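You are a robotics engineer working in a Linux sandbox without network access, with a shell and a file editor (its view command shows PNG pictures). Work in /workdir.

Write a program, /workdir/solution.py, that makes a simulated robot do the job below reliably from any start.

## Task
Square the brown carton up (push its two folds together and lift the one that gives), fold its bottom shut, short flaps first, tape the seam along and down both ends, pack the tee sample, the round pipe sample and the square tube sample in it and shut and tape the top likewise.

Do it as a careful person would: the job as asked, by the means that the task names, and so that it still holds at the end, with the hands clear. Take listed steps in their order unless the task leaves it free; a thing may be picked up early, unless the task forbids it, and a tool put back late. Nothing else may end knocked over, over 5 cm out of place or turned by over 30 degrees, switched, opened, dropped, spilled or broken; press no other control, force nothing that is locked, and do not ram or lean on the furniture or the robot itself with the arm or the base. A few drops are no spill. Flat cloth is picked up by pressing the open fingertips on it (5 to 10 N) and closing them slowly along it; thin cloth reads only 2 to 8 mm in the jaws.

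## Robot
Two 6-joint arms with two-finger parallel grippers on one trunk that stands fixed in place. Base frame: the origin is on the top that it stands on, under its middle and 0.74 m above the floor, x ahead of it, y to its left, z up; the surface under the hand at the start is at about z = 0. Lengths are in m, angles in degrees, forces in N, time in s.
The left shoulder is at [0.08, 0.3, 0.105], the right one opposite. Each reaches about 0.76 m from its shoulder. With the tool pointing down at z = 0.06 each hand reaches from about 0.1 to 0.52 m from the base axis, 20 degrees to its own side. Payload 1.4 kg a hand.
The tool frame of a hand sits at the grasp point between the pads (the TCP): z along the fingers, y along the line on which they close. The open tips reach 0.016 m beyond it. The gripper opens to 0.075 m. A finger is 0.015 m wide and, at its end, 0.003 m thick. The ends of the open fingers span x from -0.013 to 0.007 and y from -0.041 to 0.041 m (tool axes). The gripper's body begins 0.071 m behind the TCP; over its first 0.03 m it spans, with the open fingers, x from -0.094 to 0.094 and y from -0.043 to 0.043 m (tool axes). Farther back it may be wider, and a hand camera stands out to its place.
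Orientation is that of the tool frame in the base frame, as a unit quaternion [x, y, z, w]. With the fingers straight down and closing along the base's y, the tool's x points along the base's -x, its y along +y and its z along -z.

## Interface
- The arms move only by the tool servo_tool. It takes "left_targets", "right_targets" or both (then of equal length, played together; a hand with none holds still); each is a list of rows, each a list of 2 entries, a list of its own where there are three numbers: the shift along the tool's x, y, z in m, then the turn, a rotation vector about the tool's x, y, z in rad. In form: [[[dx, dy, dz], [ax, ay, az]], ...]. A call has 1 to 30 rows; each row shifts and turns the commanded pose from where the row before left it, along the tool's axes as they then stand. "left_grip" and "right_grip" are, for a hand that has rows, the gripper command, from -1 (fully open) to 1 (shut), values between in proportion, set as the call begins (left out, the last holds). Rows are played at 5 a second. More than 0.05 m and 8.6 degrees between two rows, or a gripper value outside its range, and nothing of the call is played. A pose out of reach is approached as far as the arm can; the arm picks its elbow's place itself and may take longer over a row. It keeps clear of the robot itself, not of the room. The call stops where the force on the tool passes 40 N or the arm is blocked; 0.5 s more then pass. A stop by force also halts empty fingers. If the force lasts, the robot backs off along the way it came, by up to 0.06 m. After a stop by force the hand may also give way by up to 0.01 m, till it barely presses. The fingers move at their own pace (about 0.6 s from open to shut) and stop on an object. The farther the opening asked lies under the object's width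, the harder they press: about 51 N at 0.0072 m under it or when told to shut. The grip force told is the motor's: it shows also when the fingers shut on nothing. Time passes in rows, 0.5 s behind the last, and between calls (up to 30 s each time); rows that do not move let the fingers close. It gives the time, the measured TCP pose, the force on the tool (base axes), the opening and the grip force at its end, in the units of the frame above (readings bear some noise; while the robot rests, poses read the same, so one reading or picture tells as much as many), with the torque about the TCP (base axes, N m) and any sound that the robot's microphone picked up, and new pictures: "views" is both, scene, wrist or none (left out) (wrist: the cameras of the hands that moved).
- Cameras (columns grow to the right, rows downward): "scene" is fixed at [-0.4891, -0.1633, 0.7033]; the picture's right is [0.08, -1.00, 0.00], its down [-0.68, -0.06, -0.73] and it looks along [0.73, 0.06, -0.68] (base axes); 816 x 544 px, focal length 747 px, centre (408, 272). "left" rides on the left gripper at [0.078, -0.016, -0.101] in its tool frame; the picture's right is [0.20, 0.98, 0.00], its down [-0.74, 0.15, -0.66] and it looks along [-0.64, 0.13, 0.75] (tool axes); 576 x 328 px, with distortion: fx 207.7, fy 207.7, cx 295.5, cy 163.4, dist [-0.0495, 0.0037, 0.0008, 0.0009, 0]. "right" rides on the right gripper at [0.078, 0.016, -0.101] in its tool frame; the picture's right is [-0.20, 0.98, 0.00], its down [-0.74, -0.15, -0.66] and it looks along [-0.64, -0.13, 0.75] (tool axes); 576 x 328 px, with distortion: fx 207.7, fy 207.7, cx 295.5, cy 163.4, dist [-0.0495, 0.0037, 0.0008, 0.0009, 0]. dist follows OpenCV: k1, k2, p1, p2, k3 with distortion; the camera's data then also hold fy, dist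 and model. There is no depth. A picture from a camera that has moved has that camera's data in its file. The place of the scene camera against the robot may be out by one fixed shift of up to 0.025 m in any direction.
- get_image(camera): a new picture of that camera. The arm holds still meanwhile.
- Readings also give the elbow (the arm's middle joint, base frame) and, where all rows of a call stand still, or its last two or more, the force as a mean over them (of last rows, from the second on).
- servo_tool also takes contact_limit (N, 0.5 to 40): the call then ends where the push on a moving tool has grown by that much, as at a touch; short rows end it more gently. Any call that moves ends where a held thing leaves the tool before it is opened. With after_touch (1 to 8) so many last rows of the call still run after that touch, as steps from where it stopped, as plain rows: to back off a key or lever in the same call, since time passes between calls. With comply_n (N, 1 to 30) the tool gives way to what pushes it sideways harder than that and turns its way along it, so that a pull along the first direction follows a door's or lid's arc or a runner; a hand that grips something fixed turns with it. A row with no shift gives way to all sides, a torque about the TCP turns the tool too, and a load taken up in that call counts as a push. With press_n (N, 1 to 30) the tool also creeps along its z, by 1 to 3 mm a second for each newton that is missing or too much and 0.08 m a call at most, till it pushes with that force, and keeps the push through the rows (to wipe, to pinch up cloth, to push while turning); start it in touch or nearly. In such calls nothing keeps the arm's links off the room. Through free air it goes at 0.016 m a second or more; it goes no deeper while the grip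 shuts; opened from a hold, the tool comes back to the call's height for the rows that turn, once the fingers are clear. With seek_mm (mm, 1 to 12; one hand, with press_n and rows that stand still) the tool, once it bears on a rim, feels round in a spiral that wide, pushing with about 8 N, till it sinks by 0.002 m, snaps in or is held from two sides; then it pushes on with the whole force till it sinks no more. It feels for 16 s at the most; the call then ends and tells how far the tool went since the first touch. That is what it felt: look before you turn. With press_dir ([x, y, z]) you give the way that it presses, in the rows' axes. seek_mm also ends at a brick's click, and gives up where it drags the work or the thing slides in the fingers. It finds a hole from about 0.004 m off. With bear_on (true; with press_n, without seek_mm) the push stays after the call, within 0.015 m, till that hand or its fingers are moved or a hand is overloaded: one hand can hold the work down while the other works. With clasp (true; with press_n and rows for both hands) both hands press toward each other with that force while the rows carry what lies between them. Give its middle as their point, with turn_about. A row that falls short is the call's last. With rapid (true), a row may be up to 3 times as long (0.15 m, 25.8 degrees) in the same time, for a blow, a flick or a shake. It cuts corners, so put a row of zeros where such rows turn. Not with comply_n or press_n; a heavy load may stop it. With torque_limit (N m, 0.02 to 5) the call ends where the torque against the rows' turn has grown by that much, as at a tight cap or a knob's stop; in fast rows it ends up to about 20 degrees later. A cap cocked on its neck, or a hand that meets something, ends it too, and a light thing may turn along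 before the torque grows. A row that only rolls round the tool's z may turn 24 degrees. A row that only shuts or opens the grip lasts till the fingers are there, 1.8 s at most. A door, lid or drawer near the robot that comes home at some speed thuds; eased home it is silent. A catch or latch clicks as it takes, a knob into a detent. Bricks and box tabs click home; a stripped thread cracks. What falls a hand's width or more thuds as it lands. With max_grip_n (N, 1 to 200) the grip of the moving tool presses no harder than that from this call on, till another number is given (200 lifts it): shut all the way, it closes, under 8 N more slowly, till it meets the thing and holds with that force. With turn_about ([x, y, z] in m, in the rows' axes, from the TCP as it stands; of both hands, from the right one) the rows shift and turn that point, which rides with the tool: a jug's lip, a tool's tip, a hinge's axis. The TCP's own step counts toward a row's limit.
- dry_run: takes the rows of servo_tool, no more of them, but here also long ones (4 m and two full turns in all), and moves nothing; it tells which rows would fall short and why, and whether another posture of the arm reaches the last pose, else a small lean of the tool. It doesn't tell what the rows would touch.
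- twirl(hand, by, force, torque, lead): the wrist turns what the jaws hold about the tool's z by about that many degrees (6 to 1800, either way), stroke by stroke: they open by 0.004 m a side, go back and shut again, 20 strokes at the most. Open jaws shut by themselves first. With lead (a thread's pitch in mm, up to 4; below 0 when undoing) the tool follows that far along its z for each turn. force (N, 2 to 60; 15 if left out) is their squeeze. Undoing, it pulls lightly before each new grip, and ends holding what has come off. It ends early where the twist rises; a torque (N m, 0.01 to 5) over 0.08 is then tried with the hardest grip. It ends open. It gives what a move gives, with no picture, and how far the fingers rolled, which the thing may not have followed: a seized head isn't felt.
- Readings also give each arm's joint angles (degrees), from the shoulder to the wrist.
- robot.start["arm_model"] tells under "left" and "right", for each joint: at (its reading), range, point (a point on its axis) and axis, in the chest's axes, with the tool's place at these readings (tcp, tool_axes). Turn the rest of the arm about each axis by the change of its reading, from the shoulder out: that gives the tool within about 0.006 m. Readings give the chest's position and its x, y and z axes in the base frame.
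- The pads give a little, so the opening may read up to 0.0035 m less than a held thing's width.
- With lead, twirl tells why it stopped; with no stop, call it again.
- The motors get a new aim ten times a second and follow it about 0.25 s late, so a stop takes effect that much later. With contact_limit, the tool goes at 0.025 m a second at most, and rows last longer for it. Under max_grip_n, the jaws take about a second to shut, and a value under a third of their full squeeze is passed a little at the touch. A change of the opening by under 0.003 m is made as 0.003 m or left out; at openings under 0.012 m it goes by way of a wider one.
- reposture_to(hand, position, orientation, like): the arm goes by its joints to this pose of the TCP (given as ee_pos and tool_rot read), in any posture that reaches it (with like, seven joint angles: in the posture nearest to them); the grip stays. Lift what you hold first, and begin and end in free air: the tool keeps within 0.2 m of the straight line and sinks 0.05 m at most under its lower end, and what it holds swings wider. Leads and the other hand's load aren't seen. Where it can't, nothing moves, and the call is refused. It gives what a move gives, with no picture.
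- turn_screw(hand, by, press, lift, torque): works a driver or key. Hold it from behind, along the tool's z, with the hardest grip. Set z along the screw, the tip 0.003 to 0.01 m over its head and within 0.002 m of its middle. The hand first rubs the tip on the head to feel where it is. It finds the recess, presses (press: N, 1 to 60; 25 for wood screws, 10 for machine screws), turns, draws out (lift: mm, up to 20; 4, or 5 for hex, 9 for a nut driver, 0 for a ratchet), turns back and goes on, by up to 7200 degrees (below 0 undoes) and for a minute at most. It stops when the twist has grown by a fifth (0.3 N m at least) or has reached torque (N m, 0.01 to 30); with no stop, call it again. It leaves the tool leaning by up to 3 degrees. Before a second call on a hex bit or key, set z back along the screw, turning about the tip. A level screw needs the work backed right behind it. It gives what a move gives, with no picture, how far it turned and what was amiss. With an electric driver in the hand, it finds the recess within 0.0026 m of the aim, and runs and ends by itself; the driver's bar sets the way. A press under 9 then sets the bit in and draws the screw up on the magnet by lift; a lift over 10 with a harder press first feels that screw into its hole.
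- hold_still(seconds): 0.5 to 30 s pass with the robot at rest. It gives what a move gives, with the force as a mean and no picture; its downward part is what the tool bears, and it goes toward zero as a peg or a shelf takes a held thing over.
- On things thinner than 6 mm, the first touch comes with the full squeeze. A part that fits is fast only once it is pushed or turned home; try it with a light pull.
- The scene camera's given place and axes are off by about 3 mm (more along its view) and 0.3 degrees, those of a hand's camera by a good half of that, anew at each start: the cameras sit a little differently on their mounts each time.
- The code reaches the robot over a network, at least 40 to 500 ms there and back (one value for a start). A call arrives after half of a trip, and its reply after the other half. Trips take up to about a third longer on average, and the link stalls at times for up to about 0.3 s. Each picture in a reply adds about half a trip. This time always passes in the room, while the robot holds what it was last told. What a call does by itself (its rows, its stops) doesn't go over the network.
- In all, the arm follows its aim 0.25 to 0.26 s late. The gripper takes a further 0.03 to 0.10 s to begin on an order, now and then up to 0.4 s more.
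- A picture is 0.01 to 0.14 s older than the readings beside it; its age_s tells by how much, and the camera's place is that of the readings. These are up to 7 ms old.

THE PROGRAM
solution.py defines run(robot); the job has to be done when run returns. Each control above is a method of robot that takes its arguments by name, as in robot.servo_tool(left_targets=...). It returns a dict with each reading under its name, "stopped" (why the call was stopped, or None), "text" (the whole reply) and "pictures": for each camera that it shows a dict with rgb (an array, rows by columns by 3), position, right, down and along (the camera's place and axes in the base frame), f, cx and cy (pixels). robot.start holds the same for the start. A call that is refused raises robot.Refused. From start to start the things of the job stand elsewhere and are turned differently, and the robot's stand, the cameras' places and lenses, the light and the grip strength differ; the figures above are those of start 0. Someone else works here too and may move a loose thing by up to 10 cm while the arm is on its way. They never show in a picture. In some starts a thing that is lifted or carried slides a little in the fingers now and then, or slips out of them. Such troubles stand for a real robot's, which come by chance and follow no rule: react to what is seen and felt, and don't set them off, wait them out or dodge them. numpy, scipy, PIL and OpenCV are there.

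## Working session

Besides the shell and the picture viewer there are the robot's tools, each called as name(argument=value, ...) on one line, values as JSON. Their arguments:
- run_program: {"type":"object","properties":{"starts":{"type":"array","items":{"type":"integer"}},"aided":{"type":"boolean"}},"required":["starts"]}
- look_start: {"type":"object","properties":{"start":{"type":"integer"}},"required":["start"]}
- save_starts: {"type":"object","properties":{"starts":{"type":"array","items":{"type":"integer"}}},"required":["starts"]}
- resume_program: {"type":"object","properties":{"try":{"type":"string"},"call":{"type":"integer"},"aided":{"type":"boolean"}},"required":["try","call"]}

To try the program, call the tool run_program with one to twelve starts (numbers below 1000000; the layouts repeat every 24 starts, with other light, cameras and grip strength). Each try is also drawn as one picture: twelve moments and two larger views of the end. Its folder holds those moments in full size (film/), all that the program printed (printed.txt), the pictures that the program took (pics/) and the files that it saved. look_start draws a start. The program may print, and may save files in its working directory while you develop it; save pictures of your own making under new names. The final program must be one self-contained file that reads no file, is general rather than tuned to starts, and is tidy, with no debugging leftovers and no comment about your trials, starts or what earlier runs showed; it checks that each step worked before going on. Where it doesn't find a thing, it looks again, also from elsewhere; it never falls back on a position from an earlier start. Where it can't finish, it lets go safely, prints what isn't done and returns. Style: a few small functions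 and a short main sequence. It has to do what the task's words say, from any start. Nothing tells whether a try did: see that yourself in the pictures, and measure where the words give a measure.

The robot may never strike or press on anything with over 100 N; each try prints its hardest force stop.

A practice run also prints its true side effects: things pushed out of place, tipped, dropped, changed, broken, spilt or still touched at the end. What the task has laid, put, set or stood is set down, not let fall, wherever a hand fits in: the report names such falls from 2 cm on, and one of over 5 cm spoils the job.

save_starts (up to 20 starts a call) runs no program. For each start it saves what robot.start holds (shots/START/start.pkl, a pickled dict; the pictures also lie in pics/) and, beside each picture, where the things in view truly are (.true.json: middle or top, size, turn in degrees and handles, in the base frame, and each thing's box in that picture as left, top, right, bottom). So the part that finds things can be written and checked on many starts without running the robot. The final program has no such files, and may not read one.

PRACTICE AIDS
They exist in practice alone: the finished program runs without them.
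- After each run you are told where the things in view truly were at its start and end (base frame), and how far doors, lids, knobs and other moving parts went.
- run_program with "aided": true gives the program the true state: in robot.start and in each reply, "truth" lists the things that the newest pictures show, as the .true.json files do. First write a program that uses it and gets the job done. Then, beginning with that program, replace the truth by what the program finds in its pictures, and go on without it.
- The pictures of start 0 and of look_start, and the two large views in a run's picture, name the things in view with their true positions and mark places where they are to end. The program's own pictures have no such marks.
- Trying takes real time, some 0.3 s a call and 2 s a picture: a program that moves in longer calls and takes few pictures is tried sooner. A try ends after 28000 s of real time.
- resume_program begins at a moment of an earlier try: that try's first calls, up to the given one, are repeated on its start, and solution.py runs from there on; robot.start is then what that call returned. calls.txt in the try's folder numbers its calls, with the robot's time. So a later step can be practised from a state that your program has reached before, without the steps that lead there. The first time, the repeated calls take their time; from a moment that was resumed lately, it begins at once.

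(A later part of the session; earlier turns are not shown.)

```bash
cd /workdir && cat src/c_bot.py && cat dev/harness.py
```

```text
# ---------------------------------------------------------------- moving

NOTHING = np.zeros((0, 4))


def jaws(gap):
    return 1 - gap / .0375


class Bot:
    """Moves the two soft arms, allowing for their friction, their misreadings and the forces that they are to exert."""

    def __init__(self, robot):
        self.robot, self.now = robot, robot.start
        BASE.update(BUILT)
        self.fix, self.tints, ties = 0 * DOUBT, {}, np.diag(DOUBT)
        for h in BASE:                                   # the misreadings cancel where the hands begin
            i = SLOT[h]
            ties[i + 6:i + 9, i:i + 6] = -jacobian(h, self.read_joints(h))[:3] * rad(DOUBT[i:i + 6])
        self.doubt = self.prior = ties @ ties.T
        self.sent = {h: self.reading(h) for h in BASE}   # as commanded
        self.goal = {h: self.pose(h) for h in BASE}      # as meant
        self.side = {h: np.zeros(6) for h in BASE}       # which way each joint went last
        self.bias = {h: np.zeros((2, 6)) for h in BASE}  # corrections to each joint's aim, and to its slack
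        self.push = {h: [] for h in BASE}                # (force, its point in the tool frame)
        self.most = dict.fromkeys(BASE, 40.)             # the hardest push that an arm does not balk at
        self.borne = {h: [] for h in BASE}               # likewise, for the weight of what the hand holds
        self.load = dict.fromkeys(BASE, NOTHING)         # balls that fill what the hand holds
        self.solids = {}

    def call(self, control, **args):
        try:
            reply = getattr(self.robot, control)(**args)
        except self.robot.Refused as why:
            raise Trouble(f'refused: {why}')
        if control not in ('get_image', 'dry_run'):
            self.now = reply
        return reply

    def reading(self, h):
        return T(self.now[h + '_ee_pos'], Rotation.from_quat(self.now[h + '_tool_rot']).as_matrix())

    def offsets(self, h):
        return self.fix[SLOT[h]:][:6]

    def read_joints(self, h):
        return ik(h, shift(self.reading(h), BASE[h] - BUILT[h]))[0]

    def joints(self, h):
        return self.read_joints(h) + self.offsets(h)

    def pose(self, h):
        return fk(h, self.joints(h))

    def gap(self, h):
        return self.now[h + '_finger_gap']

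    def view(self, name, picture):
        view = View(name, picture, *((self.reading(name), self.read_joints(name)) if name in BASE else ()))
        view.pose = view.camera(self.fix)
        balls = [[(*p, r + .006) for p in np.linspace(a, b, 16)] for a, b, r in stand().values()]
        balls.append([(-.2, 0, .64, .09)])
        for h in BASE:
            P, r, _, _ = self.balls(h, self.joints(h))
            balls.append(np.c_[P, r + .012][np.r_[9:len(r) - 11, -9:0] if h == name else slice(None)])
        view.mask(np.vstack(balls), self.gap(name) if name in BASE else 0)
        known = self.tints.get(name, (.1, self.tints.get('scene', (0, 1))[1]))
        self.tints[name] = max(known, view.white_balance(), key=lambda tint: tint[0])
        view.sort(self.tints[name][1])
        return view

    def look(self, *cameras):
        return [self.view(c, self.call('get_image', camera=c)['pictures'][c]) for c in cameras or SLOT]

    def align(self, views):
        for view in views:
            view.pose = view.camera(self.fix)

    def correct(self, fix, doubt):
        """Takes over a better guess at the misreadings."""
        for h in BASE:
            q = ik(h, self.goal[h])[0] + fix[SLOT[h]:][:6] - self.offsets(h)
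            BASE[h] = BUILT[h] + fix[SLOT[h] + 6:][:3]
            self.goal[h] = fk(h, q)
        self.fix, self.doubt = fix, doubt + np.diag(DOUBT ** 2) * .001

    def leads(self, h, path):
        """Joint angles along the path, and how far beyond them to aim against friction and for the hand's push."""
        joints, margin = ik(h, [self.goal[h]] + path)
        if margin[1:].min() < -2:
            raise Blocked(f'the {h} hand cannot reach there')
        sides = [self.side[h]]
        for step in np.diff(joints, axis=0):
            sides.append(np.clip(sides[-1] + step / .2, -1, 1))
        self.side[h], q, (bias, more) = sides[-1], joints[1:], self.bias[h]
        pushes = [(force / max(1, norm(force) / self.most[h]), at) for force, at in self.push[h]] + self.borne[h]
        return q, (slack(q) + more) * sides[1:] + bias + sum(lead(h, q, *push) for push in pushes)

    def rows(self, aims):
        """The arguments that take the hands through these poses."""
        return {h + '_targets': [[D[:3, 3].tolist(), rotvec(D[:3, :3]).tolist()]
                                 for D in inv([self.sent[h], *poses[:-1]]) @ poses] for h, poses in aims.items()}

    def aims(self, paths):
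        """What to command for the paths, leading them by less where the robot would not allow it."""
        def led(share):
            return {h: shift(fk(h, np.clip(q + ahead * share - self.offsets(h), LO[h], HI[h])), BUILT[h] - BASE[h])
                    for h, (q, ahead) in plan.items()}

        plan = {h: self.leads(h, path) for h, path in paths.items()}
        roomy = min(self.own_room(h, q + ahead).min() for h, (q, ahead) in plan.items()) > .015
        for share in (1, .85, .7, .5, .3):
            some = {h: poses[::-1 - len(poses) // 30][::-1] for h, poses in led(share + .05).items()}
            if roomy or 'short by' not in self.call('dry_run', **self.rows(some))['text']:
                return led(share)
        raise Blocked('the arms would meet the robot')

    def play(self, paths, grips=()):
        """Plays a list of poses for one hand or both."""
        n = max(map(len, paths.values()))
        aims = self.aims({h: list(p) + [p[-1]] * (n - len(p)) for h, p in paths.items()})
        poses = {h: [self.sent[h]] for h in paths}
        for i in range(n):
            k = max(len(line(poses[h][-1], aims[h][i], .048, 8.3)) for h in paths)
            for h, done in poses.items():
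                done += [lerp(done[-1], aims[h][i], (j + 1) / k) for j in range(k)]
        self.goal.update({h: path[-1] for h, path in paths.items()})
        for i in range(1, len(poses[h]), 30):
            part = {h: poses[h][i:i + 30] for h in paths}
            reply = self.call('servo_tool', **self.rows(part), **{h + '_grip': g for h, g in dict(grips).items()})
            self.sent.update({h: part[h][-1] for h in paths})
            if reply['stopped'] or 'approached as far' in reply['text']:
                sagged = 'blocked' in reply['text'] and any(self.borne[h] and not self.push[h] for h in paths)
                for h in BASE if reply['stopped'] else paths:
                    self.resume(h, reply)
                raise Trouble(reply['stopped']) if reply['stopped'] and not sagged else Short('a hand fell short')

    def resume(self, h, reply):
        """Starts afresh from where the hand was when a call ended early. A stop halts both hands."""
        self.now = reply
        self.relax(h)
        self.sent[h], self.goal[h] = self.reading(h), self.pose(h)
        self.call('reposture_to', hand=h, position=self.now[h + '_ee_pos'], orientation=self.now[h + '_tool_rot'])

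    def move(self, h, goal, step=.03, wait=0, grip=None):
        self.play({h: line(self.goal[h], goal, step) + [goal] * wait}, {} if grip is None else {h: grip})

    def moves(self, goals, step=.03):
        self.play({h: line(self.goal[h], goal, step) for h, goal in goals.items()})

    def nudge(self, h, d, step=.03):
        self.move(h, shift(self.goal[h], d), step)

    def hold(self, rows=3):
        """Both hands stay, with whatever push they have been given."""
        self.play({h: [self.goal[h]] * rows for h in BASE})

    def grip(self, h, value):
        with suppress(Short):
            self.move(h, self.goal[h], wait=3, grip=value)

    def press(self, h, force, at=END):
        self.push[h] = [(force, at)]
        self.move(h, self.goal[h], wait=2)

    def bear(self, h, force):
        """Builds the push up bit by bit. Where the arm balks at that, it is spared the full force from then on."""
        before = self.push[h][0][0]
        for push in np.linspace(before, force, int(norm(force - before) / 2) + 2)[1:]:
            self.push[h] = [(push, END)]
            try:
                self.move(h, self.goal[h], wait=1)
            except Trouble:
                self.most[h] = max(13, min(self.most[h], norm(push)) - 2)
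                raise

    def lag(self, h):
        return ik(h, self.goal[h])[0] - self.joints(h)

    def settle(self, *hands):
        """Takes out what is left between the goals and the readings."""
        for _ in range(3):
            hands = [h for h in hands if (V(*dist(self.pose(h), self.goal[h])) > (.0012, 1)).any()]
            for h in hands:
                lag = self.lag(h) * (abs(self.lag(h)) > .12)
                self.bias[h] += .4 * lag * (np.ones(6), self.side[h])
                self.side[h] = np.where(lag, np.sign(lag), self.side[h])
            if hands:
                self.play({h: [self.goal[h]] for h in hands})

    def follow(self, paths, within=.005, tries=4):
        """Plays the paths against some load, and pushes on till these hands have got to their ends."""
        rest = {h: [self.goal[h]] for h in BASE if self.push[h]}
        for _ in range(tries):
            self.play({**rest, **paths})
            for h in paths:
                self.bias[h][0] = np.clip(self.bias[h][0] + .7 * self.lag(h), -BIAS, BIAS)
            if all(dist(self.pose(h), self.goal[h])[0] < within for h in paths):
                return True
            paths = {h: [self.goal[h]] for h in paths}
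        return False

    def relax(self, *hands):
        for h in hands:
            self.push[h], self.bias[h] = [], np.zeros((2, 6))

    def touch(self, h, goal, early=.008, far=.02):
        """Creeps to the goal and on until something holds the hand back; gives the pose there."""
        way = unit(goal[:3, 3] - self.goal[h][:3, 3])
        self.move(h, shift(goal, -way * early), .008)
        least = np.inf
        for _ in range(int((early + far) / .004) + 1):
            lag = (self.goal[h] - self.pose(h))[:3, 3] @ way
            least = min(least, lag)
            if lag - least > .005:
                break
            self.nudge(h, way * .004, .002)
        return self.pose(h)

    def balls(self, h, q, gap=None):
        return arm_balls(h, q, np.vstack([hand_balls(h, self.gap(h) if gap is None else gap), self.load[h]]))

    def obstacles(self, skip=()):
        return [part for name, parts in self.solids.items() if name not in skip for part in parts]

    def apart(self, h, q, others, gap=None):
        """How far the arm stays from the other one at any of these poses of its hand."""
        P, r, _, _ = self.balls(h, q, gap)
        Q, t, _, _ = self.balls(OTHER[h], ik(OTHER[h], others)[0], gap)
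        return (norm(P[..., None, None, :] - Q, axis=-1) - r[:, None, None] - t).min((-1, -2, -3)) - .015

    def own_room(self, h, q, gap=None, alone=False):
        """How far the arm stays from the robot itself, both truly and by the robot's own reckoning."""
        P, r, s, e = self.balls(h, q, gap)
        read = self.balls(h, q - self.offsets(h), gap)[0] + BUILT[h] - BASE[h]
        fixed = {**off_stand(P, r), 'read': np.minimum(*map(off_stand(read, r).get, ('foot', 'pole')))}
        own = np.minimum(fixed.pop(h), to_segment(P, s, e) - .039 - r)[..., :-11]
        gaps = [g.min(-1) for g in fixed.values()] + [own.min(-1) - .005]
        return np.min(gaps if alone else gaps + [self.apart(h, q, [self.goal[OTHER[h]]], gap)], 0)

    def room(self, h, q, skip=(), gap=None, more=(), tips=0):
        """How much room the arm has all round; tips is added to that of the fingertips and under what they hold."""
        P, r, _, _ = self.balls(h, q, gap)
        r[:2] -= tips
        things = outside(P, r, self.obstacles(skip) + list(more))
        r[9:-11] -= 2 * tips
        return np.min([self.own_room(h, q, gap, 'arm' in skip), things, (P[..., 2] - r).min(-1) + .008], 0)

    def fit(self, h, poses, skip=(), gap=0, more=(), force=None):
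        """How well the arm fits at all of these tool poses, also while it exerts the force: above 0 where it does."""
        q, margin = ik(h, np.stack(np.broadcast_arrays(*poses), -3))
        gaps = [(margin - 3) / 400, self.room(h, q, skip, gap, more, .03)]
        if force is not None:
            q = q + lead(h, q, force[..., None, :])
            gaps += [self.own_room(h, q, gap, True) + .01, (np.minimum(q - LO[h], HI[h] - q).min(-1) + 3) / 400]
        return np.min(gaps, 0).min(-1)

    def route(self, h, a, z, gap):
        """Joint angles to pass on a free way from a to z."""
        ends = [(self.room(h, q, gap=gap), q[2], fk(h, q)[:3, 3]) for q in (a, z)]

        def free(u, v, need, bent=40):
            q = np.linspace(u, v, 30)
            M, _, _, _, c = chain(h, q)
            for room, elbow, p in ends:
                away = norm(M[..., :3, 3] - p, axis=-1)
                need, bent = np.minimum(need, room - .003 + .2 * away), np.minimum(bent, elbow - 2 + 50 * away)
            outward = ((c - BASE[h]) * rz(q[..., 0])[..., 0]).sum(-1)
            return ((self.room(h, q, gap=gap) > need) & (outward > .048) & (q[..., 2] > bent)).all(0)

        if free(a, z, .03):
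            return [z]
        rng, weight = np.random.default_rng(0), V(1.5, 1.5, 1, .6, .5, .4)
        for need, spread in ((.035, .8), (.03, 1.3), (.022, 1), (.015, 1.5), (.008, 1), (.002, .6)):
            via = a + (z - a) * rng.choice([0, .3, .5, .7, 1], (1500, 1))
            via += (rng.normal(size=via.shape) * 22 + V(0, -12, -6, 0, 0, 0)) * spread * rng.uniform(.2, 1, (1500, 1))
            via = np.clip(via, LO[h] + 8, HI[h] - 8)
            via = via[self.room(h, via, gap=gap) > need][:250]
            first, last = via[free(via * 0 + a, via, need)], via[free(via, via * 0 + z, need)]
            u, v = np.repeat(first, len(last), 0), np.tile(last, (len(first), 1))
            cost = sum(norm(d * weight, axis=-1) for d in (u - a, v - u, z - v))
            for batch in np.array_split(np.argsort(cost)[:600], 6) if len(cost) > 5 else ():
                good = batch[free(u[batch], v[batch], need)]
                if len(good):
                    return [u[good[0]], v[good[0]], z]
        raise Blocked(f'no free way for the {h} hand')

    def back_off(self, h):
        """Moves the hand a little in the way that gives it most room."""
        ways = grid(*[(-1, 0, 1)] * 3)
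        poses = shift(self.goal[h], ways / norm(ways, axis=1).clip(1)[:, None] * V(.008, .016, .03)[:, None, None])
        q, margin = ik(h, poses)
        room = np.minimum(self.room(h, q), np.where(margin < min(3, margin[0, 13] - .5), -1, 1))
        self.move(h, poses[-1, (room.sum(0) + .002 * ways[:, 2]).argmax()], .012)

    def travel(self, h, goal, gap=None):
        """Goes to the goal by a way that keeps clear of everything known. Where it falls short, it sets out anew."""
        for _ in range(2):
            with suppress(Short):
                return self.set_out(h, goal, gap)
            if self.borne[h] and (V(*dist(self.goal[h], goal)) < (.025, 8)).all():      # there, but sagging
                return
            with suppress(Short):
                self.back_off(h)
        self.set_out(h, goal, gap)

    def set_out(self, h, goal, gap):
        z, margin = ik(h, goal)
        if margin < 0:
            raise Blocked(f'the {h} hand cannot reach there')
        for _ in range(2):
            if self.room(h, ik(h, self.goal[h])[0]) < 0 and dist(self.goal[h], goal)[0] > .03:
                self.back_off(h)
        way = [ik(h, self.goal[h])[0]]
        way += self.route(h, way[0], z, gap)
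        self.bias[h] *= 0
        pace = 1 / (1 + sum(norm(force) for force, _ in self.borne[h]) / 4)
        path = [M for u, v in zip(way, way[1:]) for M in joint_line(h, u, v, pace)] + [goal]
        if gap is None or abs(gap - self.gap(h)) < .003:
            return self.play({h: path})
        self.play({h: path[:3]})
        self.play({h: path[2:]}, {h: jaws(gap)})

    def peer(self, h, target, way, distance=.3, roll=0):
        """Brings the hand's camera to look at the target, about along the way."""
        k = .016 if h == R else -.016

        def pose(head, pitch, roll, d, aside):
            A = pointing(head, pitch, roll)
            ray = (A @ rx(aside)) @ unit((-.39, -k * 8, .91))
            return T(target - ray * d[..., None] - A @ V(.078, k, -.101), A), ray

        def room(*x):
            M, ray = pose(*x)
            q = ik(h, M)[0]
            gaps = [self.fit(h, [M], gap=None), self.apart(h, q, [self.goal[OTHER[h]]]) - .03,
                    np.minimum(q[:, 2] - 35, 150 - q[:, 2]) / 400]
            return np.min(gaps, 0).clip(max=.04) + .07 * (ray @ unit(way) - 1)

        head = deg(np.arctan2(*(target - BASE[h])[1::-1]))
        x = choose(room, (head, 60, roll, distance, 0), (120, 70, 120, .08, 32), .04)
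        self.travel(h, pose(*x)[0], None if len(self.load[h]) else 0)

# ---- development harness (not part of the final program)
import pickle,time,base64,zlib,traceback
np.set_printoptions(precision=4,suppress=True,linewidth=200)
def I(v): return '('+','.join(str(int(round(x))) for x in v)+')'
MM=V(1000,1000,1)
def pack_(o):
    if isinstance(o,Thing): return ('THING',type(o).__name__,{k:pack_(v) for k,v in o.__dict__.items() if k not in('shapes',)})
    if isinstance(o,dict): return {k:pack_(v) for k,v in o.items()}
    if isinstance(o,list): return [pack_(v) for v in o]
    if isinstance(o,tuple) and o and isinstance(o[0],Thing): return [pack_(v) for v in o]
    return o
def unpack(o):
    if isinstance(o,tuple) and len(o)==3 and isinstance(o[0],str) and o[0]=='THING': t=globals()[o[1]].__new__(globals()[o[1]]);t.__dict__.update(unpack(o[2]));return t
    if isinstance(o,dict): return {k:unpack(v) for k,v in o.items()}
    if isinstance(o,list): return [unpack(v) for v in o]
    return o
class Dev(Job):
    done=0
    @property
    def last(s): return LAST
    def oops(s,e):
        print('TROUBLE',f'#{s.n}',e,[f'{f.name}:{f.lineno}' for f in traceback.extract_tb(e.__traceback__)][1:-1]);s._oops=getattr(s,'_oops',0)+1
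        if s._oops>OOPS: raise KeyError('enough')
    def __init__(s,robot,state=None):
        Job.__init__(s,robot);s.n=0;s.truth={};s._log=[];s._views=[];s._marks={}
        if state and state['bias'][L].ndim==1: state['bias']={h:np.zeros((2,6)) for h in BASE}
        if state: state.pop('r',0);state.pop('seen',0);s.__dict__.update(unpack(state));BASE.update({h:BUILT[h]+s.fix[SLOT[h]+6:][:3] for h in BASE})
        if s.held: s.held=(s.samples.get(s.held[0].name,s.gun),s.held[1])
        s.note(s.now)
    def note(s,r):
        if 'truth' not in r and 'time' not in r: return
        s._seen={t['name']:t for t in r.get('truth',[]) or []};s.truth.update(s._seen)
    def snap(s):
        d=pack_({k:v for k,v in s.__dict__.items() if k not in('robot','now') and not k.startswith('_')})
        d['seen']=s._seen;d['r']={k:v for k,v in s.now.items() if k not in('pictures','truth','text')};return pickle.loads(pickle.dumps(d))
    def mark(s,name): s._marks[name]=s.snap();print(f'== {name} @{s.n} t{s.now["time"]:.0f}',carton_state(s))
    def call(s,control,**a):
        if s.now['time']>TCAP: raise KeyError('enough time')
        r=Job.call(s,control,**a);s.n+=1;s.note(r)
        msg=[l for l in r.get('text','').split('\n') if 'out of reach' in l or 'stopped' in l or 'sound' in l or ('heard' in l and 'rip' not in l and 'snap' not in l)]
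        if control=='dry_run' and ('short by' in r['text'] or not hasattr(s,'_dry')): s._dry=1;print('   dry',r['text'][:200].replace('\n',' '));msg=0
        if msg: print(f'   >>#{s.n}',[l[:40]+'..'+l[-110:] if len(l)>160 else l for l in msg])
        s._log.append(pickle.loads(pickle.dumps(dict(n=s.n,seen=s._seen,r={k:v for k,v in s.now.items() if k not in('pictures','truth','text')},goal=s.goal,fix=s.fix,push=s.push,sent=s.sent,side=s.side,bias=s.bias))));return r
    def view(s,name,picture):
        v=Job.view(s,name,picture);v.n=s.n
        if SAVE: s._views.append((s.n,name,dict(picture,rgb=cv2.imencode('.png',picture['rgb'])[1]),dict(s.snap(),bare=0,inland=0)))
        return v
    def play(s,paths,grips=(),**o):
        for h,p in paths.items():
            q,m=ik(h,p)
            if m.min()<0: print('! reach',h,I(q[m.argmin()]),round(m.min(),1),int(m.argmin()),len(p))
            keep=s.load[h];s.load[h]=keep[:0];c=s.room(h,q,skip=[k for k in s.solids if k not in('leaflet','wall')]+['arm'],tips=.05).min();s.load[h]=keep
            if c<-.005: print(f'! room #{s.n}',h,round(c,3))
        Job.play(s,paths,grips)
    def force(s,h): return np.array(s.now.get(h+'_mean force',s.now[h+'_wrist_force']))
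    def say(s,tag,*hs):
        print(f'#{s.n} {tag}',*[f'|{h[0]} p{I(s.pose(h)[:3,3]*1000)} e{I((s.pose(h)-s.goal[h])[:3,3]*1000)} a{I(deg(rotvec(s.pose(h)[:3,:3]@s.goal[h][:3,:3].T)))} F{I(s.force(h))} g{s.gap(h)*1000:.0f}' for h in hs],carton_state(s))
    def gunsay(s,Q,a,roller):
        o='';t=s._seen.get('red tape gun');M=cpose(s) if s._seen and 'MOCK' not in globals() else None
        if t and M is not None:
            n=M[:3,2]*np.sign(M[:3,2]@Q[:3,1]);c,h=[(V(*p)-M[:3,3])@n for p in(t['centre'],t['handles'][0])];o=f'Y{(c+1.57*(c-h))*1000:.0f} lean{deg((h-c)/.092):.0f} d{I(Q[:3,:3].T@(t["centre"]-xf(s.pose(R)@s.held[1],Z*.029))*1000)} C{I(xf(inv(Q),M[:3,3])[:2]*1000)}{wrap(yaw_of(M)-yaw_of(Q),180):.0f}'
        snd=[l for l in s.now.get('text','').split('\n') if l.startswith('heard')]
        print(f'#{s.n}',I(V(*a)*(1000,1000,1,1,1)),'ro',I(xf(inv(Q)@s.pose(R),roller)*1000),'F',I(Q[:3,:3].T@s.force(R)),o,*[l[7:] for l in snd])
SAVE=True;LAST=99;OOPS=5;TCAP=3500
def part(b,n): return b._seen.get(('brown carton '+n).strip())
def W(b):
    for k in('left','right','back'):
        t=part(b,k+' wall')
        if t: return 180-t['now'] if k=='back' else t['now']
    return 90
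def cpose(b):
    """true pose of the carton: origin mid of the walls, x to the right wall, y to the top, z to the back wall"""
    w=rad(W(b));s=V(np.cos(w),0,np.sin(w));n=V(s[2],0,-s[0])
    Q={'left wall':(V(-.11,0,0)-n*.002,n),'right wall':(V(.11,0,0)+n*.002,-n),'back wall':(s*.075+V(0,0,.002),V(0,0,-1)),'':(-s*.075-V(0,0,.002),V(0,0,1))};P={k:v[0] for k,v in Q.items()}
    for w,(p,n) in Q.items():
        w=w.split(' ')[0] or 'front'
        for e,k in(('top',1),('bottom',-1)):
            t=part(b,f'{w} {e} flap')
            if t: a=rad(t['now']);P[f'{w} {e} flap']=p+n*.0375*np.sin(a)+V(0,k*((.0465 if w in('left','right') else .0505)+.0375*np.cos(a)),0)
    K=[k for k in P if part(b,k)]
    if len(K)<3: return None
    A=np.array([P[k] for k in K],float);B=np.array([part(b,k)['centre'] for k in K])
    r=Rotation.align_vectors(B-B.mean(0),A-A.mean(0))[0].as_matrix();return T(B.mean(0)-r@A.mean(0),r)
def carton_state(b):
    if 'MOCK' in globals() or not b._seen: return ''
    g=lambda n:(f"{part(b,n)['now']:.0f}" if part(b,n) else '?');o=f'W{W(b):.1f}'
    for e in('bottom','top'):
        f='/'.join(g(f'{w} {e} flap') for w in('left','right','front','back'))
        if f.strip('-0?/'): o+=' '+e[0].upper()+f
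    M=cpose(b)
    if M is not None: o+=f" C{I(M[:3,3]*1000)}{I(Rotation.from_matrix(M[:3,:3]).as_euler('ZYX',degrees=True))}"
    return o
def true_x(b,t):
    if t.name=='carton':
        M=cpose(b)
        if M is None: return None
        w=W(b) if (M[2,2]>.7 or M[2,1]>.7) else 180-W(b)
        p=M[:3,3]-(0 if t.height else M[:3,0]*.075*np.cos(rad(w)));return V(*p[:2],yaw_of(M),w)
    k=[v for n,v in b._seen.items() if t.name in n and not t.name=='carton']
    return V(*k[0]['centre'][:2],k[0].get('yaw',0)) if k else None
_find=find
def find(b,ts,views,*a,**k):
    t0=time.time();ok=t=_find(b,ts,views,*a,**k)
    if not ok: print(f'#{b.n} NOT FOUND {ts[0].name} {len(views)}v');return ok
    x=true_x(b,t)
    if VERB: print(f'#{b.n} find {t.name} {len(views)}v {t.share:.2f} {I(t.x*np.r_[MM,[1]*(len(t.x)-3)]) if t.name=="carton" else I(t.x*MM)}',f'g{ts.index(t)}'*(len(ts)>1),'' if x is None else f'err {I((t.x[:2]-x[:2])*1000)}{I(wrap(t.x[2:len(x)]-x[2:],180))}')
    return ok
VERB=True
def run(robot):
    st=None
    if 'STATES' in globals():
        S=[pickle.loads(zlib.decompress(base64.b64decode(x))) for x in STATES];st=min(S,key=lambda s:abs(s['r']['time']-robot.start['time'])+norm(np.subtract(s['r']['right_ee_pos'],robot.start['right_ee_pos'])))
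    b=Dev(robot,st)
    try: job(b)
    except Trouble as e: print('TROUBLE',e,[f'{f.name}:{f.lineno}' for f in traceback.extract_tb(e.__traceback__)][1:-1])
    except Exception as e: print('ENOUGH' if 'enough' in str(e) else traceback.format_exc())
    b.mark('end');pickle.dump({'log':b._log,'views':b._views,'marks':b._marks},open('log.pkl','wb'));print('\n'+' '*2500)
_identify=identify
def identify(b,p,views):
    k=_identify(b,p,views);print('#ID',I(p*1000),*[f'{t.share:.2f}' for t in k],I(max(k,key=lambda t:t.share).x*MM));return k
```

```bash
cd /workdir && cat src/f_handle.py && for s in 9 14 19; do echo == $s; grep -n -A60 -E "MARK s11|s11" runs/092_start$s/printed.txt | cut -c1-230 | head -60; done
```

```text
# ---------------------------------------------------------------- handling things

REST = {L: V(-75, -35, 95, 60, 0, 0), R: V(-45, -35, 95, 60, 0, 0)}


def withdraw(b, h):
    b.travel(h, fk(h, REST[h]))


def bring(b, goals, gaps=()):
    """Takes the hands to their goals one after the other, the second first out of the way if need be."""
    for i, (h, goal) in enumerate(goals.items()):
        idle = not i and not b.push[OTHER[h]]
        gap = dict(gaps).get(h)
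        if idle and b.room(h, ik(h, goal)[0], list(b.solids), tips=.03) < min(.015, b.fit(h, [goal], ['arm'], None)):
            withdraw(b, OTHER[h])
        try:
            b.travel(h, goal, gap)
        except Blocked:
            if not idle:
                raise
            withdraw(b, OTHER[h])
            b.travel(h, goal, gap)


def see(b, *guesses, least=.6):
    """Finds a thing anew and gives the guess that fits. Where the cameras don't show it, they look from elsewhere."""
    thing, views = guesses[0], b.look()
    middle, found = xf(thing.pose, Z * (.1 if thing.name == 'carton' else .02)), find(b, guesses, views, least=least)
    for i, (h, slant, roll) in enumerate(((R, .6, 0), (L, .7, 0), (R, 1, 70), (L, 1, -70), (R, .3, -70))):
        if not found and not b.push[h] + b.borne[h] and norm(middle - BASE[h]) < .85:
            b.solids[thing.name] = [part for guess in guesses for part in guess.solids(guess.x)]
            with suppress(Blocked):
                views += glance(b, h, middle, slant, .3, roll) + b.look('scene')
                span, enough = tuple(thing.span + V(.02, .02, 3) * i), least - (least - .45) * i / 4
                found = find(b, guesses, views, span, least=enough) or find(b, guesses, views[-2:], span, least=least)
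    found = found or find(b, guesses, views, least=.38)
    if not found:
        note(b, thing)
        raise Trouble(f'the {thing.name} is not to be seen')
    return found


def inspect(b, thing):
    """Finds a small thing anew from close by."""
    with suppress(Blocked):
        b.peer(R, xf(thing.pose, Z * .02), unit((thing.pose[:3, 3] - BASE[R]) * (1, 1, 0)) * .5 - Z, .24)
    see(b, thing)


def approach(b, thing, plan, gaps=()):
    """Brings the hands to the poses of plan(), and does so anew if the thing has been moved meanwhile."""
    for _ in range(4):
        before = thing.pose
        bring(b, plan(), gaps)
        in_view = find(b, [thing], b.look(), least=.5)
        if not in_view:
            see(b, thing, least=.5)
        moved, turned = dist(thing.pose, before)
        if moved < .012 and (wrap(turned, 180) ** 2 < 36 or isinstance(thing, Pipe)):
            return None if in_view else bring(b, plan(), gaps)
    raise Trouble(f'the {thing.name} does not stay put')


def clearance(b, P, skip=()):
    """How far the points of a thing stay from the robot's stand and from other things."""
    return np.min([g.min(-1) for g in off_stand(P, .012).values()] + [outside(P, 0, b.obstacles(skip))], 0)


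def backed(M, by=.03):
    """The tool pose from which to go to M."""
    return shift(M, (Z - M[..., :3, 2]) * by)


def eased(M, h=R):
    """The hand's pose M, leaning outward where its wrist would have to bend too far."""
    q = ik(h, M)[0]
    lean = rz(q[..., 0]) @ ry(-.6 * np.clip(q[..., 3] - 78, 0, 20)) @ rz(-q[..., 0])
    return T(M[..., :3, 3], lean @ M[..., :3, :3])


def unladen(b, **solids):
    """The robot as it would be with empty hands, and with these obstacles changed."""
    other = copy(b)
    other.load, other.solids = dict.fromkeys(BASE, NOTHING), {**b.solids, **solids}
    return other


def grasp_room(b, thing, M, opening, skip=()):
    return b.fit(R, [M, eased(backed(M))], (thing.name, 'arm', *skip), opening)


def best_grasp(b, thing, upright=False, skip=()):
    """How much room the right hand has to take the thing, by which grasp, and how that is varied."""
    def best(grasp):
        def room(*x):
            return grasp_room(b, thing, thing.pose @ grasp.pose(*x), grasp.opening, skip)

        x = choose(room, grasp.usual, grasp.span, .006 if thing is b.gun else .012)
        return min(room(*x), .012) - .0001 * norm(x - grasp.usual) / 5, grasp, x

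    return max(map(best, thing.grasps(upright)), key=lambda choice: choice[0])


def pick(b, thing, upright=False):
    """Takes the thing with the right hand."""
    def plan():
        choice[:] = _, grasp, x = best_grasp(b, thing, upright)
        return {R: eased(backed(thing.pose @ grasp.pose(*x)))}

    choice = []
    approach(b, thing, plan, {R: thing.grasps(upright)[0].opening})
    above, (room, grasp, x) = plan()[R], choice
    print('#grasp', thing.name, I(x * V(1000, 1, 1, 1)), round(float(room), 3))
    if room < -.008:
        raise Blocked(f'no room to take the {thing.name}')
    if dist(above, b.goal[R])[1] > 20:
        bring(b, {R: above})
    M = thing.pose @ grasp.pose(*x)
    b.move(R, lerp(M, above, .6))
    b.settle(R)
    b.move(R, M, .01)
    b.settle(R)
    b.grip(R, 1)
    b.say('grip', R)
    if abs(b.gap(R) + .001 - grasp.width) > .004:
        raise Trouble(f'the {thing.name} was missed')
    if thing.home is None:
        thing.home = thing.x.copy()
    b.held = thing, inv(grasp.pose(*x * (1, 0, 1, 0)))
    b.load[R] = np.c_[xf(b.held[1], thing.balls[:, :3]), thing.balls[:, 3]]
    b.borne[R] = [(Z * thing.weight, b.load[R][:4, :3].mean(0) * .6 + b.held[1][:3, 3] * .4)]
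    del b.solids[thing.name]
    b.move(R, above, .012)


def lower(b, M):
    """Lowers what the right hand holds till it stands, with the hand at about M."""
    b.move(R, lerp(M, eased(shift(M, Z * .06)), .33), .02)
    b.settle(R)
    b.move(R, shift(M, Z * .008), .006)
    b.borne[R] = []
    b.move(R, shift(b.touch(R, M), Z * -.001))
    b.say('set', R)


def release(b, wider):
    """Opens the right hand by so much, and notes where the thing from it is."""
    thing, hold = b.held
    pose = b.pose(R) @ hold
    thing.x = V(*pose[:2, 3], yaw_of(pose))
    b.held, b.load[R], b.borne[R] = None, NOTHING, []
    note(b, thing)
    b.grip(R, jaws(min(b.gap(R) + wider, .075)))


def put(b, pose):
    """Sets what the right hand holds down on the bench."""
    M = pose @ inv(b.held[1])
    bring(b, {R: eased(shift(M, Z * .06))})
    lower(b, M)
    release(b, .035)
    b.move(R, eased(backed(b.goal[R])), .015)


def free_spot(b, usual, span, zone=(), need=lambda pose: 1):
    """A pose on the open bench and outside the zone where the right hand can set what it holds, and the room there."""
    def room(x, y, yaw):
        pose = flat(x, y, yaw)
        P, r = xf(pose, thing.balls[:, :3]), thing.balls[:, 3]
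        inland = (b.bench[1] - P[..., :4, :] @ b.bench[0].T).min((-1, -2)) - .045
        M = pose @ inv(hold)
        return np.minimum(need(pose), np.min([inland, outside(P, r, b.obstacles()) - .01, outside(P, r, zone) + .015,
                                              grasp_room(bare, thing, M, .06), ik(R, shift(M, Z * .012))[1] / 400], 0))

    (thing, hold), bare = b.held, unladen(b)
    x = choose(room, usual, span, .012)
    print('#spot', thing.name, I(x * MM), round(float(room(*x)), 3))
    return flat(*x), room(*x)


def within(thing, zone):
    return outside(xf(thing.pose, thing.balls[:, :3]), thing.balls[:, 3], zone) < -.012


def set_aside(b, thing, zone):
    """Moves the thing out of the zone, if it lies there."""
    if within(thing, zone):
        pick(b, thing)
        place = b.pose(R) @ b.held[1]
        put(b, free_spot(b, (*place[:2, 3], yaw_of(place)), (.35, .35, 90), zone)[0])
        see(b, thing, least=.5)
== 9
355:== s11 @1385 t2316 W87.5 T91/97/90/90 C(330,-208,52)(-57,0,90)
356-#1388 find tape gun 3v 0.86 (406,-484,48)  err (2,-3)(0)
357-#leaflet left 26 (422,29,-39,217,28) -0.033
358-TROUBLE #1389 the left hand cannot reach there ['tidy:2293', 'move_leaflet:2111', 'approach:1257', 'bring:1225', 'travel:800']
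359-#1396 find carton 3v 0.83 (331,-209,-58,88,94,89,94,90)  err (1,-1)(0,1)
360-#1399 find carton 3v 0.83 (331,-209,-58,89,94,89,94,90) g0 err (1,-1)(0,1)
361-#1399 find carton 3v 0.84 (331,-209,-57,89,94,89,94,90) g0 err (1,-1)(0,1)
362-#1399 find carton 3v 0.83 (331,-209,-57,89,94,89,94,90) g0 err (1,-1)(0,1)
363-#1399 find carton 3v 0.83 (331,-209,-57,89,94,88,94,89) g0 err (1,-1)(0,1)
364-#1402 find tape gun 3v 0.81 (406,-482,48)  err (2,-1)(0)
365-#leaflet left 26 (423,23,-32,218,28) -0.033
366-TROUBLE #1403 the left hand cannot reach there ['tidy:2293', 'move_leaflet:2111', 'approach:1257', 'bring:1225', 'travel:800']
367-#1410 find carton 3v 0.78 (333,-208,-57,89,94,88,94,90)  err (3,0)(0,1)
368-#1413 find carton 3v 0.82 (333,-208,-57,89,94,88,94,90) g0 err (3,0)(0,1)
369-#1413 find carton 3v 0.83 (333,-208,-57,89,94,88,94,90) g0 err (3,0)(0,1)
370-#1413 find carton 3v 0.84 (333,-208,-57,89,94,88,94,90) g0 err (3,0)(0,1)
371-#1413 find carton 3v 0.84 (333,-208,-57,89,94,88,94,89) g0 err (3,0)(0,1)
372-#1416 find tape gun 3v 0.79 (408,-481,48)  err (4,0)(0)
373-#leaflet left 26 (410,35,-34,218,28) -0.033
374-TROUBLE #1417 the left hand cannot reach there ['tidy:2293', 'move_leaflet:2111', 'approach:1257', 'bring:1225', 'travel:800']
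375-#1424 find carton 3v 0.83 (333,-208,-57,89,94,88,94,90)  err (3,0)(0,1)
376-#1427 find carton 3v 0.84 (333,-208,-57,89,94,88,94,90) g0 err (3,0)(0,1)
377-#1427 find carton 3v 0.84 (333,-208,-57,89,94,87,94,89) g0 err (3,0)(0,1)
378-#1427 find carton 3v 0.84 (333,-208,-57,89,94,87,94,89) g0 err (3,0)(0,1)
379-#1427 find carton 3v 0.84 (334,-208,-57,89,94,87,94,89) g0 err (3,-1)(0,1)
380-#1430 find tape gun 3v 0.79 (408,-482,48)  err (4,-1)(0)
381-#leaflet left 26 (418,35,-42,218,28) -0.031
382-TROUBLE #1431 the left hand cannot reach there ['tidy:2293', 'move_leaflet:2111', 'approach:1257', 'bring:1225', 'travel:800']
383-ENOUGH
384-== end @1431 t2396 W87.5 T91/?/90/90 C(330,-208,52)(-57,0,90)
385-
386-                                                                                                                                                                                                                                  
== 14
373:== s11 @1499 t2460 W87.5 T92/94/90/90 C(332,-207,52)(-55,0,90)
374-#1502 find tape gun 3v 0.84 (472,-491,47)  err (-1,-4)(-1)
375-#pins {'left': ('(0,20,0)', 0.024), 'right': ('(136,31,-149)', 0.006)}
376-#1508 find carton 3v 0.66 (332,-211,-55,85,94,90,94,89)  err (1,-4)(0,-2)
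377-#1514 pin |l p(257,-103,75) e(-3,1,-2) a(0,0,-1) F(-7,14,0) g0 |r p(391,-317,77) e(-1,4,0) a(0,0,1) F(7,-11,-1) g0 W87.5 B90/?/90/90 T92/94/90/90 C(332,-207,52)(-55,0,90)
378-#1515 pin |l p(250,-101,77) e(-6,-6,0) a(0,0,-1) F(-3,-3,-2) g0 |r p(382,-316,77) e(3,3,0) a(0,-2,0) F(10,-11,-2) g0 W87.5 B90/?/90/90 T92/94/90/90 C(328,-204,52)(-57,0,90)
379-#1516 pin |l p(247,-94,79) e(-4,-6,2) a(-1,0,-1) F(-2,-2,-2) g0 |r p(369,-314,77) e(4,2,0) a(0,-2,0) F(9,-12,-1) g0 W87.5 B90/?/90/90 T92/94/90/90 C(322,-200,52)(-60,0,90)
380-#1521 find carton 3v 0.72 (320,-202,-60,87,94,90,94,89)  err (-2,-3)(0,0)
381-#leaflet left 0 (441,-41,-61,130,15) 0.022
382-   >>#1523 ['stopped in row 22 (left hand): the arm was blocked; the commanded pose is now the measured one']
383-TROUBLE #1525 stopped in row 22 (left hand): the arm was blocked; the commanded pose is now the measured one ['tidy:2293', 'move_leaflet:2111', 'approach:1257', 'bring:1220', 'travel:800', 'set_out:822', 'play:2469']
384-! reach left (36,-15,124,89,75,95) -1.0 3 4
385-#1532 find carton 3v 0.66 (324,-201,-58,88,94,90,94,89)  err (2,-1)(2,1)
386-#1535 find carton 3v 0.68 (324,-200,-58,89,94,90,94,89) g0 err (2,-1)(2,1)
387-#1535 find carton 3v 0.68 (324,-200,-58,89,94,90,94,88) g0 err (2,0)(2,2)
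388-#1535 find carton 3v 0.68 (324,-200,-58,89,94,90,94,88) g0 err (2,0)(2,2)
389-#1535 find carton 3v 0.68 (324,-200,-58,89,94,90,94,88) g0 err (2,0)(2,2)
390-#1538 find tape gun 3v 0.79 (473,-491,47)  err (0,-4)(-1)
391-#leaflet left 0 (442,-39,-59,127,15) 0.021
392-   >>#1539 ['stopped in row 24 (left hand): the arm was blocked; the commanded pose is now the measured one']
393-TROUBLE #1541 stopped in row 24 (left hand): the arm was blocked; the commanded pose is now the measured one ['tidy:2293', 'move_leaflet:2111', 'approach:1257', 'bring:1220', 'travel:800', 'set_out:820', 'play:2469']
394-#1548 find carton 3v 0.68 (321,-201,-59,88,94,90,94,88)  err (0,-1)(0,1)
395-#1551 find carton 3v 0.71 (321,-201,-59,88,94,90,94,88) g0 err (0,-2)(0,0)
396-#1551 find carton 3v 0.71 (322,-202,-60,87,94,90,94,88) g0 err (0,-2)(0,0)
397-#1551 find carton 3v 0.72 (322,-202,-60,87,94,89,94,88) g0 err (0,-3)(0,0)
398-#1551 find carton 3v 0.72 (322,-203,-60,87,94,89,94,87) g0 err (0,-3)(0,0)
399-#1554 find tape gun 3v 0.80 (473,-492,47)  err (0,-5)(-1)
400-#leaflet left 0 (441,-41,-61,130,15) 0.02
401-#1559 find leaflet 3v 0.32 (459,52,-59)  err (2,-2)(0)
402-   >>#1560 ['stopped in row 2 (left hand): the arm was blocked (forearm on something outside); the commanded pose is now the measured one']
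403-TROUBLE #1562 stopped in row 2 (left hand): the arm was blocked (forearm on something outside); the commanded pose is now the measured one ['tidy:2293', 'move_leaflet:2116', 'move:646', 'play:2469']
404-   >>#1563 ['stopped in row 4 (left hand): the arm was blocked; the commanded pose is now the measured one']
405-#1571 find carton 3v 0.71 (322,-203,-60,87,94,89,94,87)  err (0,-3)(0,0)
406-#1574 find carton 3v 0.70 (322,-203,-60,87,94,89,94,87) g0 err (0,-3)(0,0)
407-#1574 find carton 3v 0.70 (322,-203,-60,87,94,89,94,87) g0 err (0,-3)(0,0)
408-#1574 find carton 3v 0.69 (322,-203,-60,87,94,89,94,87) g0 err (1,-3)(0,0)
409-#1574 find carton 3v 0.69 (322,-203,-60,87,94,88,94,86) g0 err (0,-3)(0,0)
410-#1577 find tape gun 3v 0.80 (473,-493,47)  err (0,-6)(-1)
411-#leaflet left 0 (441,-41,-61,130,15) 0.02
412-   >>#1578 ['stopped in row 24 (left hand): the arm was blocked; the commanded pose is now the measured one']
413-TROUBLE #1580 stopped in row 24 (left hand): the arm was blocked; the commanded pose is now the measured one ['tidy:2293', 'move_leaflet:2111', 'approach:1257', 'bring:1220', 'travel:800', 'set_out:820', 'play:2469']
414-ENOUGH
415-== end @1580 t2624 W87.5 T92/?/90/90 C(322,-200,52)(-60,0,90)
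416-
417-                                                                                                                                                                                                                                  
== 19
357:== s11 @1419 t2178 W87.5 T94/95/90/90 C(335,-211,52)(-54,0,90)
358-#1422 find tape gun 3v 0.76 (402,-474,48)  err (-4,-5)(0)
359-#pins {'left': ('(0,20,0)', 0.024), 'right': ('(148,53,-140)', 0.011)}
360-#1428 find carton 3v 0.80 (331,-215,-54,88,94,89,94,89)  err (-4,-4)(0,0)
361-#1434 pin |l p(255,-111,77) e(-2,-2,0) a(0,0,-1) F(-7,14,-1) g0 |r p(397,-319,85) e(1,1,3) a(0,0,0) F(11,-13,0) g0 W87.5 B90/?/90/90 T94/95/90/90 C(336,-212,52)(-54,0,90)
362-   >>#1435 ['stopped in row 9 (left hand): the arm was blocked (hand on something outside); the commanded pose is now the measured one']
363-TROUBLE #1437 stopped in row 9 (left hand): the arm was blocked (hand on something outside); the commanded pose is now the measured one ['tidy:2292', 'slide:1592', 'clasp:1573', 'play:2469']
364-#1444 find carton 3v 0.84 (299,-225,-70,88,94,89,94,89)  err (-3,-4)(0,0)
365-#1447 find carton 3v 0.85 (300,-225,-71,87,94,89,94,89) g0 err (-2,-4)(0,0)
366-#1447 find carton 3v 0.85 (300,-225,-71,87,94,89,94,89) g0 err (-2,-4)(0,0)
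367-#1447 find carton 3v 0.84 (300,-225,-71,87,94,89,94,89) g0 err (-2,-4)(-1,0)
368-#1447 find carton 3v 0.83 (300,-225,-71,87,94,89,94,89) g0 err (-2,-4)(-1,0)
369-#1450 find tape gun 3v 0.74 (406,-476,47)  err (0,-7)(-1)
370-#pins {'left': ('(0,20,0)', 0.024), 'right': ('(134,34,-155)', 0.009)}
371-#1455 find carton 3v 0.85 (299,-225,-70,88,94,89,94,89)  err (-3,-4)(0,0)
372-#1460 pin |l p(256,-102,76) e(-2,1,-1) a(0,0,0) F(-5,15,-1) g0 |r p(329,-344,77) e(0,2,0) a(0,0,0) F(2,-13,-1) g0 W87.5 B90/?/90/90 T94/95/90/90 C(302,-221,52)(-70,0,90)
373-   >>#1461 ['stopped in row 7 (left hand): the arm was blocked (hand on something outside); the commanded pose is now the measured one']
374-TROUBLE #1463 stopped in row 7 (left hand): the arm was blocked (hand on something outside); the commanded pose is now the measured one ['tidy:2292', 'slide:1592', 'clasp:1573', 'play:2469']
375-#1470 find carton 3v 0.82 (284,-231,-79,87,94,89,94,89)  err (-3,-3)(0,0)
376-#1473 find carton 3v 0.79 (284,-231,-79,87,94,89,94,89) g0 err (-3,-4)(0,0)
377-#1473 find carton 3v 0.79 (284,-231,-79,87,94,89,94,89) g0 err (-3,-4)(0,0)
378-#1473 find carton 3v 0.79 (284,-231,-79,87,94,89,94,89) g0 err (-3,-4)(0,0)
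379-#1473 find carton 3v 0.78 (284,-231,-79,87,94,89,94,89) g0 err (-2,-4)(0,0)
380-#1476 find tape gun 3v 0.69 (405,-475,47)  err (-1,-6)(-1)
381-#pins {'left': ('(0,20,0)', 0.024), 'right': ('(135,30,-170)', 0.02)}
382-#1481 find carton 3v 0.85 (284,-231,-79,88,94,88,94,89)  err (-3,-3)(0,0)
383-#1487 pin |l p(261,-102,75) e(0,1,-2) a(0,0,0) F(-2,9,0) g0 |r p(296,-355,76) e(1,1,0) a(0,0,0) F(2,-10,-2) g0 W87.5 B90/?/90/90 T94/95/90/90 C(287,-228,52)(-79,0,90)
384-#1488 pin |l p(244,-120,76) e(4,3,-2) a(0,0,1) F(-3,16,0) g0 |r p(274,-373,76) e(0,3,0) a(0,1,0) F(3,0,0) g0 W87.5 B90/?/90/90 T93/95/90/90 C(276,-244,52)(-85,0,90)
385-#1489 pin |l p(225,-139,76) e(7,3,-1) a(0,-1,1) F(-2,16,1) g0 |r p(253,-392,76) e(0,2,0) a(1,0,0) F(3,0,0) g0 W87.5 B90/?/90/90 T93/95/90/90 C(262,-263,52)(-88,0,90)
386-#1494 find carton 3v 0.77 (258,-267,-88,88,94,88,94,89)  err (-3,-4)(0,0)
387-#pins {'left': ('(0,20,0)', 0.024), 'right': ('(133,31,-173)', 0.018)}
388-#1499 find carton 3v 0.77 (259,-267,-88,88,94,88,94,89)  err (-3,-3)(0,0)
389-#1504 pin |l p(257,-137,76) e(1,1,-1) a(1,0,0) F(-4,15,0) g0 |r p(250,-391,74) e(0,1,-2) a(0,0,0) F(-1,-10,-3) g0 W87.5 B90/?/90/90 T93/95/90/90 C(261,-264,52)(-88,0,90)
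390-   >>#1505 ['stopped in row 6 (left hand): the arm was blocked (hand on something outside); the commanded pose is now the measured one']
391-TROUBLE #1507 stopped in row 6 (left hand): the arm was blocked (hand on something outside); the commanded pose is now the measured one ['tidy:2292', 'slide:1592', 'clasp:1573', 'play:2469']
392-#1514 find carton 3v 0.80 (259,-267,-88,88,94,87,94,89)  err (-2,-3)(0,1)
393-#1517 find carton 3v 0.82 (259,-267,-88,88,94,87,94,89) g0 err (-2,-3)(0,0)
394-#1517 find carton 3v 0.82 (259,-267,-88,88,94,87,94,89) g0 err (-2,-3)(0,0)
395-#1517 find carton 3v 0.82 (259,-267,-88,88,94,87,94,89) g0 err (-2,-3)(0,0)
396-#1517 find carton 3v 0.82 (259,-267,-88,88,94,87,94,89) g0 err (-2,-3)(0,0)
397-#1520 find tape gun 3v 0.72 (406,-475,47)  err (0,-6)(-1)
398-#pins {'left': ('(0,20,0)', 0.024), 'right': ('(135,30,-170)', 0.02)}
399-#1525 find carton 3v 0.80 (258,-267,-88,88,94,87,94,89)  err (-4,-3)(0,1)
400-#1530 pin |l p(254,-138,76) e(-1,0,-1) a(0,0,0) F(-4,15,0) g0 |r p(251,-391,77) e(0,1,1) a(0,0,0) F(-3,-13,-3) g0 W87.5 B90/?/90/90 T93/95/90/90 C(262,-264,52)(-88,0,90)
401-#1531 pin |l p(247,-143,74) e(0,2,-3) a(1,0,0) F(-2,16,1) g0 |r p(246,-396,76) e(1,3,0) a(1,0,0) F(4,-1,0) g0 W87.5 B90/?/90/90 T93/95/90/90 C(260,-269,52)(-89,0,90)
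402-#1532 pin |l p(239,-151,73) e(1,2,-4) a(1,0,1) F(-2,16,1) g0 |r p(240,-404,77) e(1,3,1) a(1,1,0) F(4,-1,0) g0 W87.5 B90/?/90/90 T93/95/90/90 C(257,-277,52)(-91,0,90)
403-#1537 find carton 3v 0.81 (253,-280,-91,88,94,87,94,89)  err (-4,-3)(0,0)
404-#pins {'left': ('(0,20,0)', 0.024), 'right': ('(135,30,-170)', 0.02)}
405-#1542 find carton 3v 0.80 (254,-279,-91,88,94,87,94,89)  err (-4,-3)(0,1)
406-#1548 pin |l p(256,-150,79) e(0,0,1) a(0,0,0) F(-2,11,1) g0 |r p(239,-403,75) e(-1,1,-2) a(0,1,0) F(-2,-12,-3) g0 W87.5 B90/?/90/90 T93/95/90/90 C(257,-277,52)(-91,0,90)
407-   >>#1549 ['stopped in row 4 (left hand): the arm was blocked (hand on something outside); the commanded pose is now the measured one']
408-TROUBLE #1551 stopped in row 4 (left hand): the arm was blocked (hand on something outside); the commanded pose is now the measured one ['tidy:2292', 'slide:1592', 'clasp:1573', 'play:2469']
409-ENOUGH
410-== end @1551 t2385 W87.5 B90/?/90/90 T93/95/90/90 C(256,-277,52)(-91,0,90)
411-
412-                                                                                                                                                                                                                                  
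```

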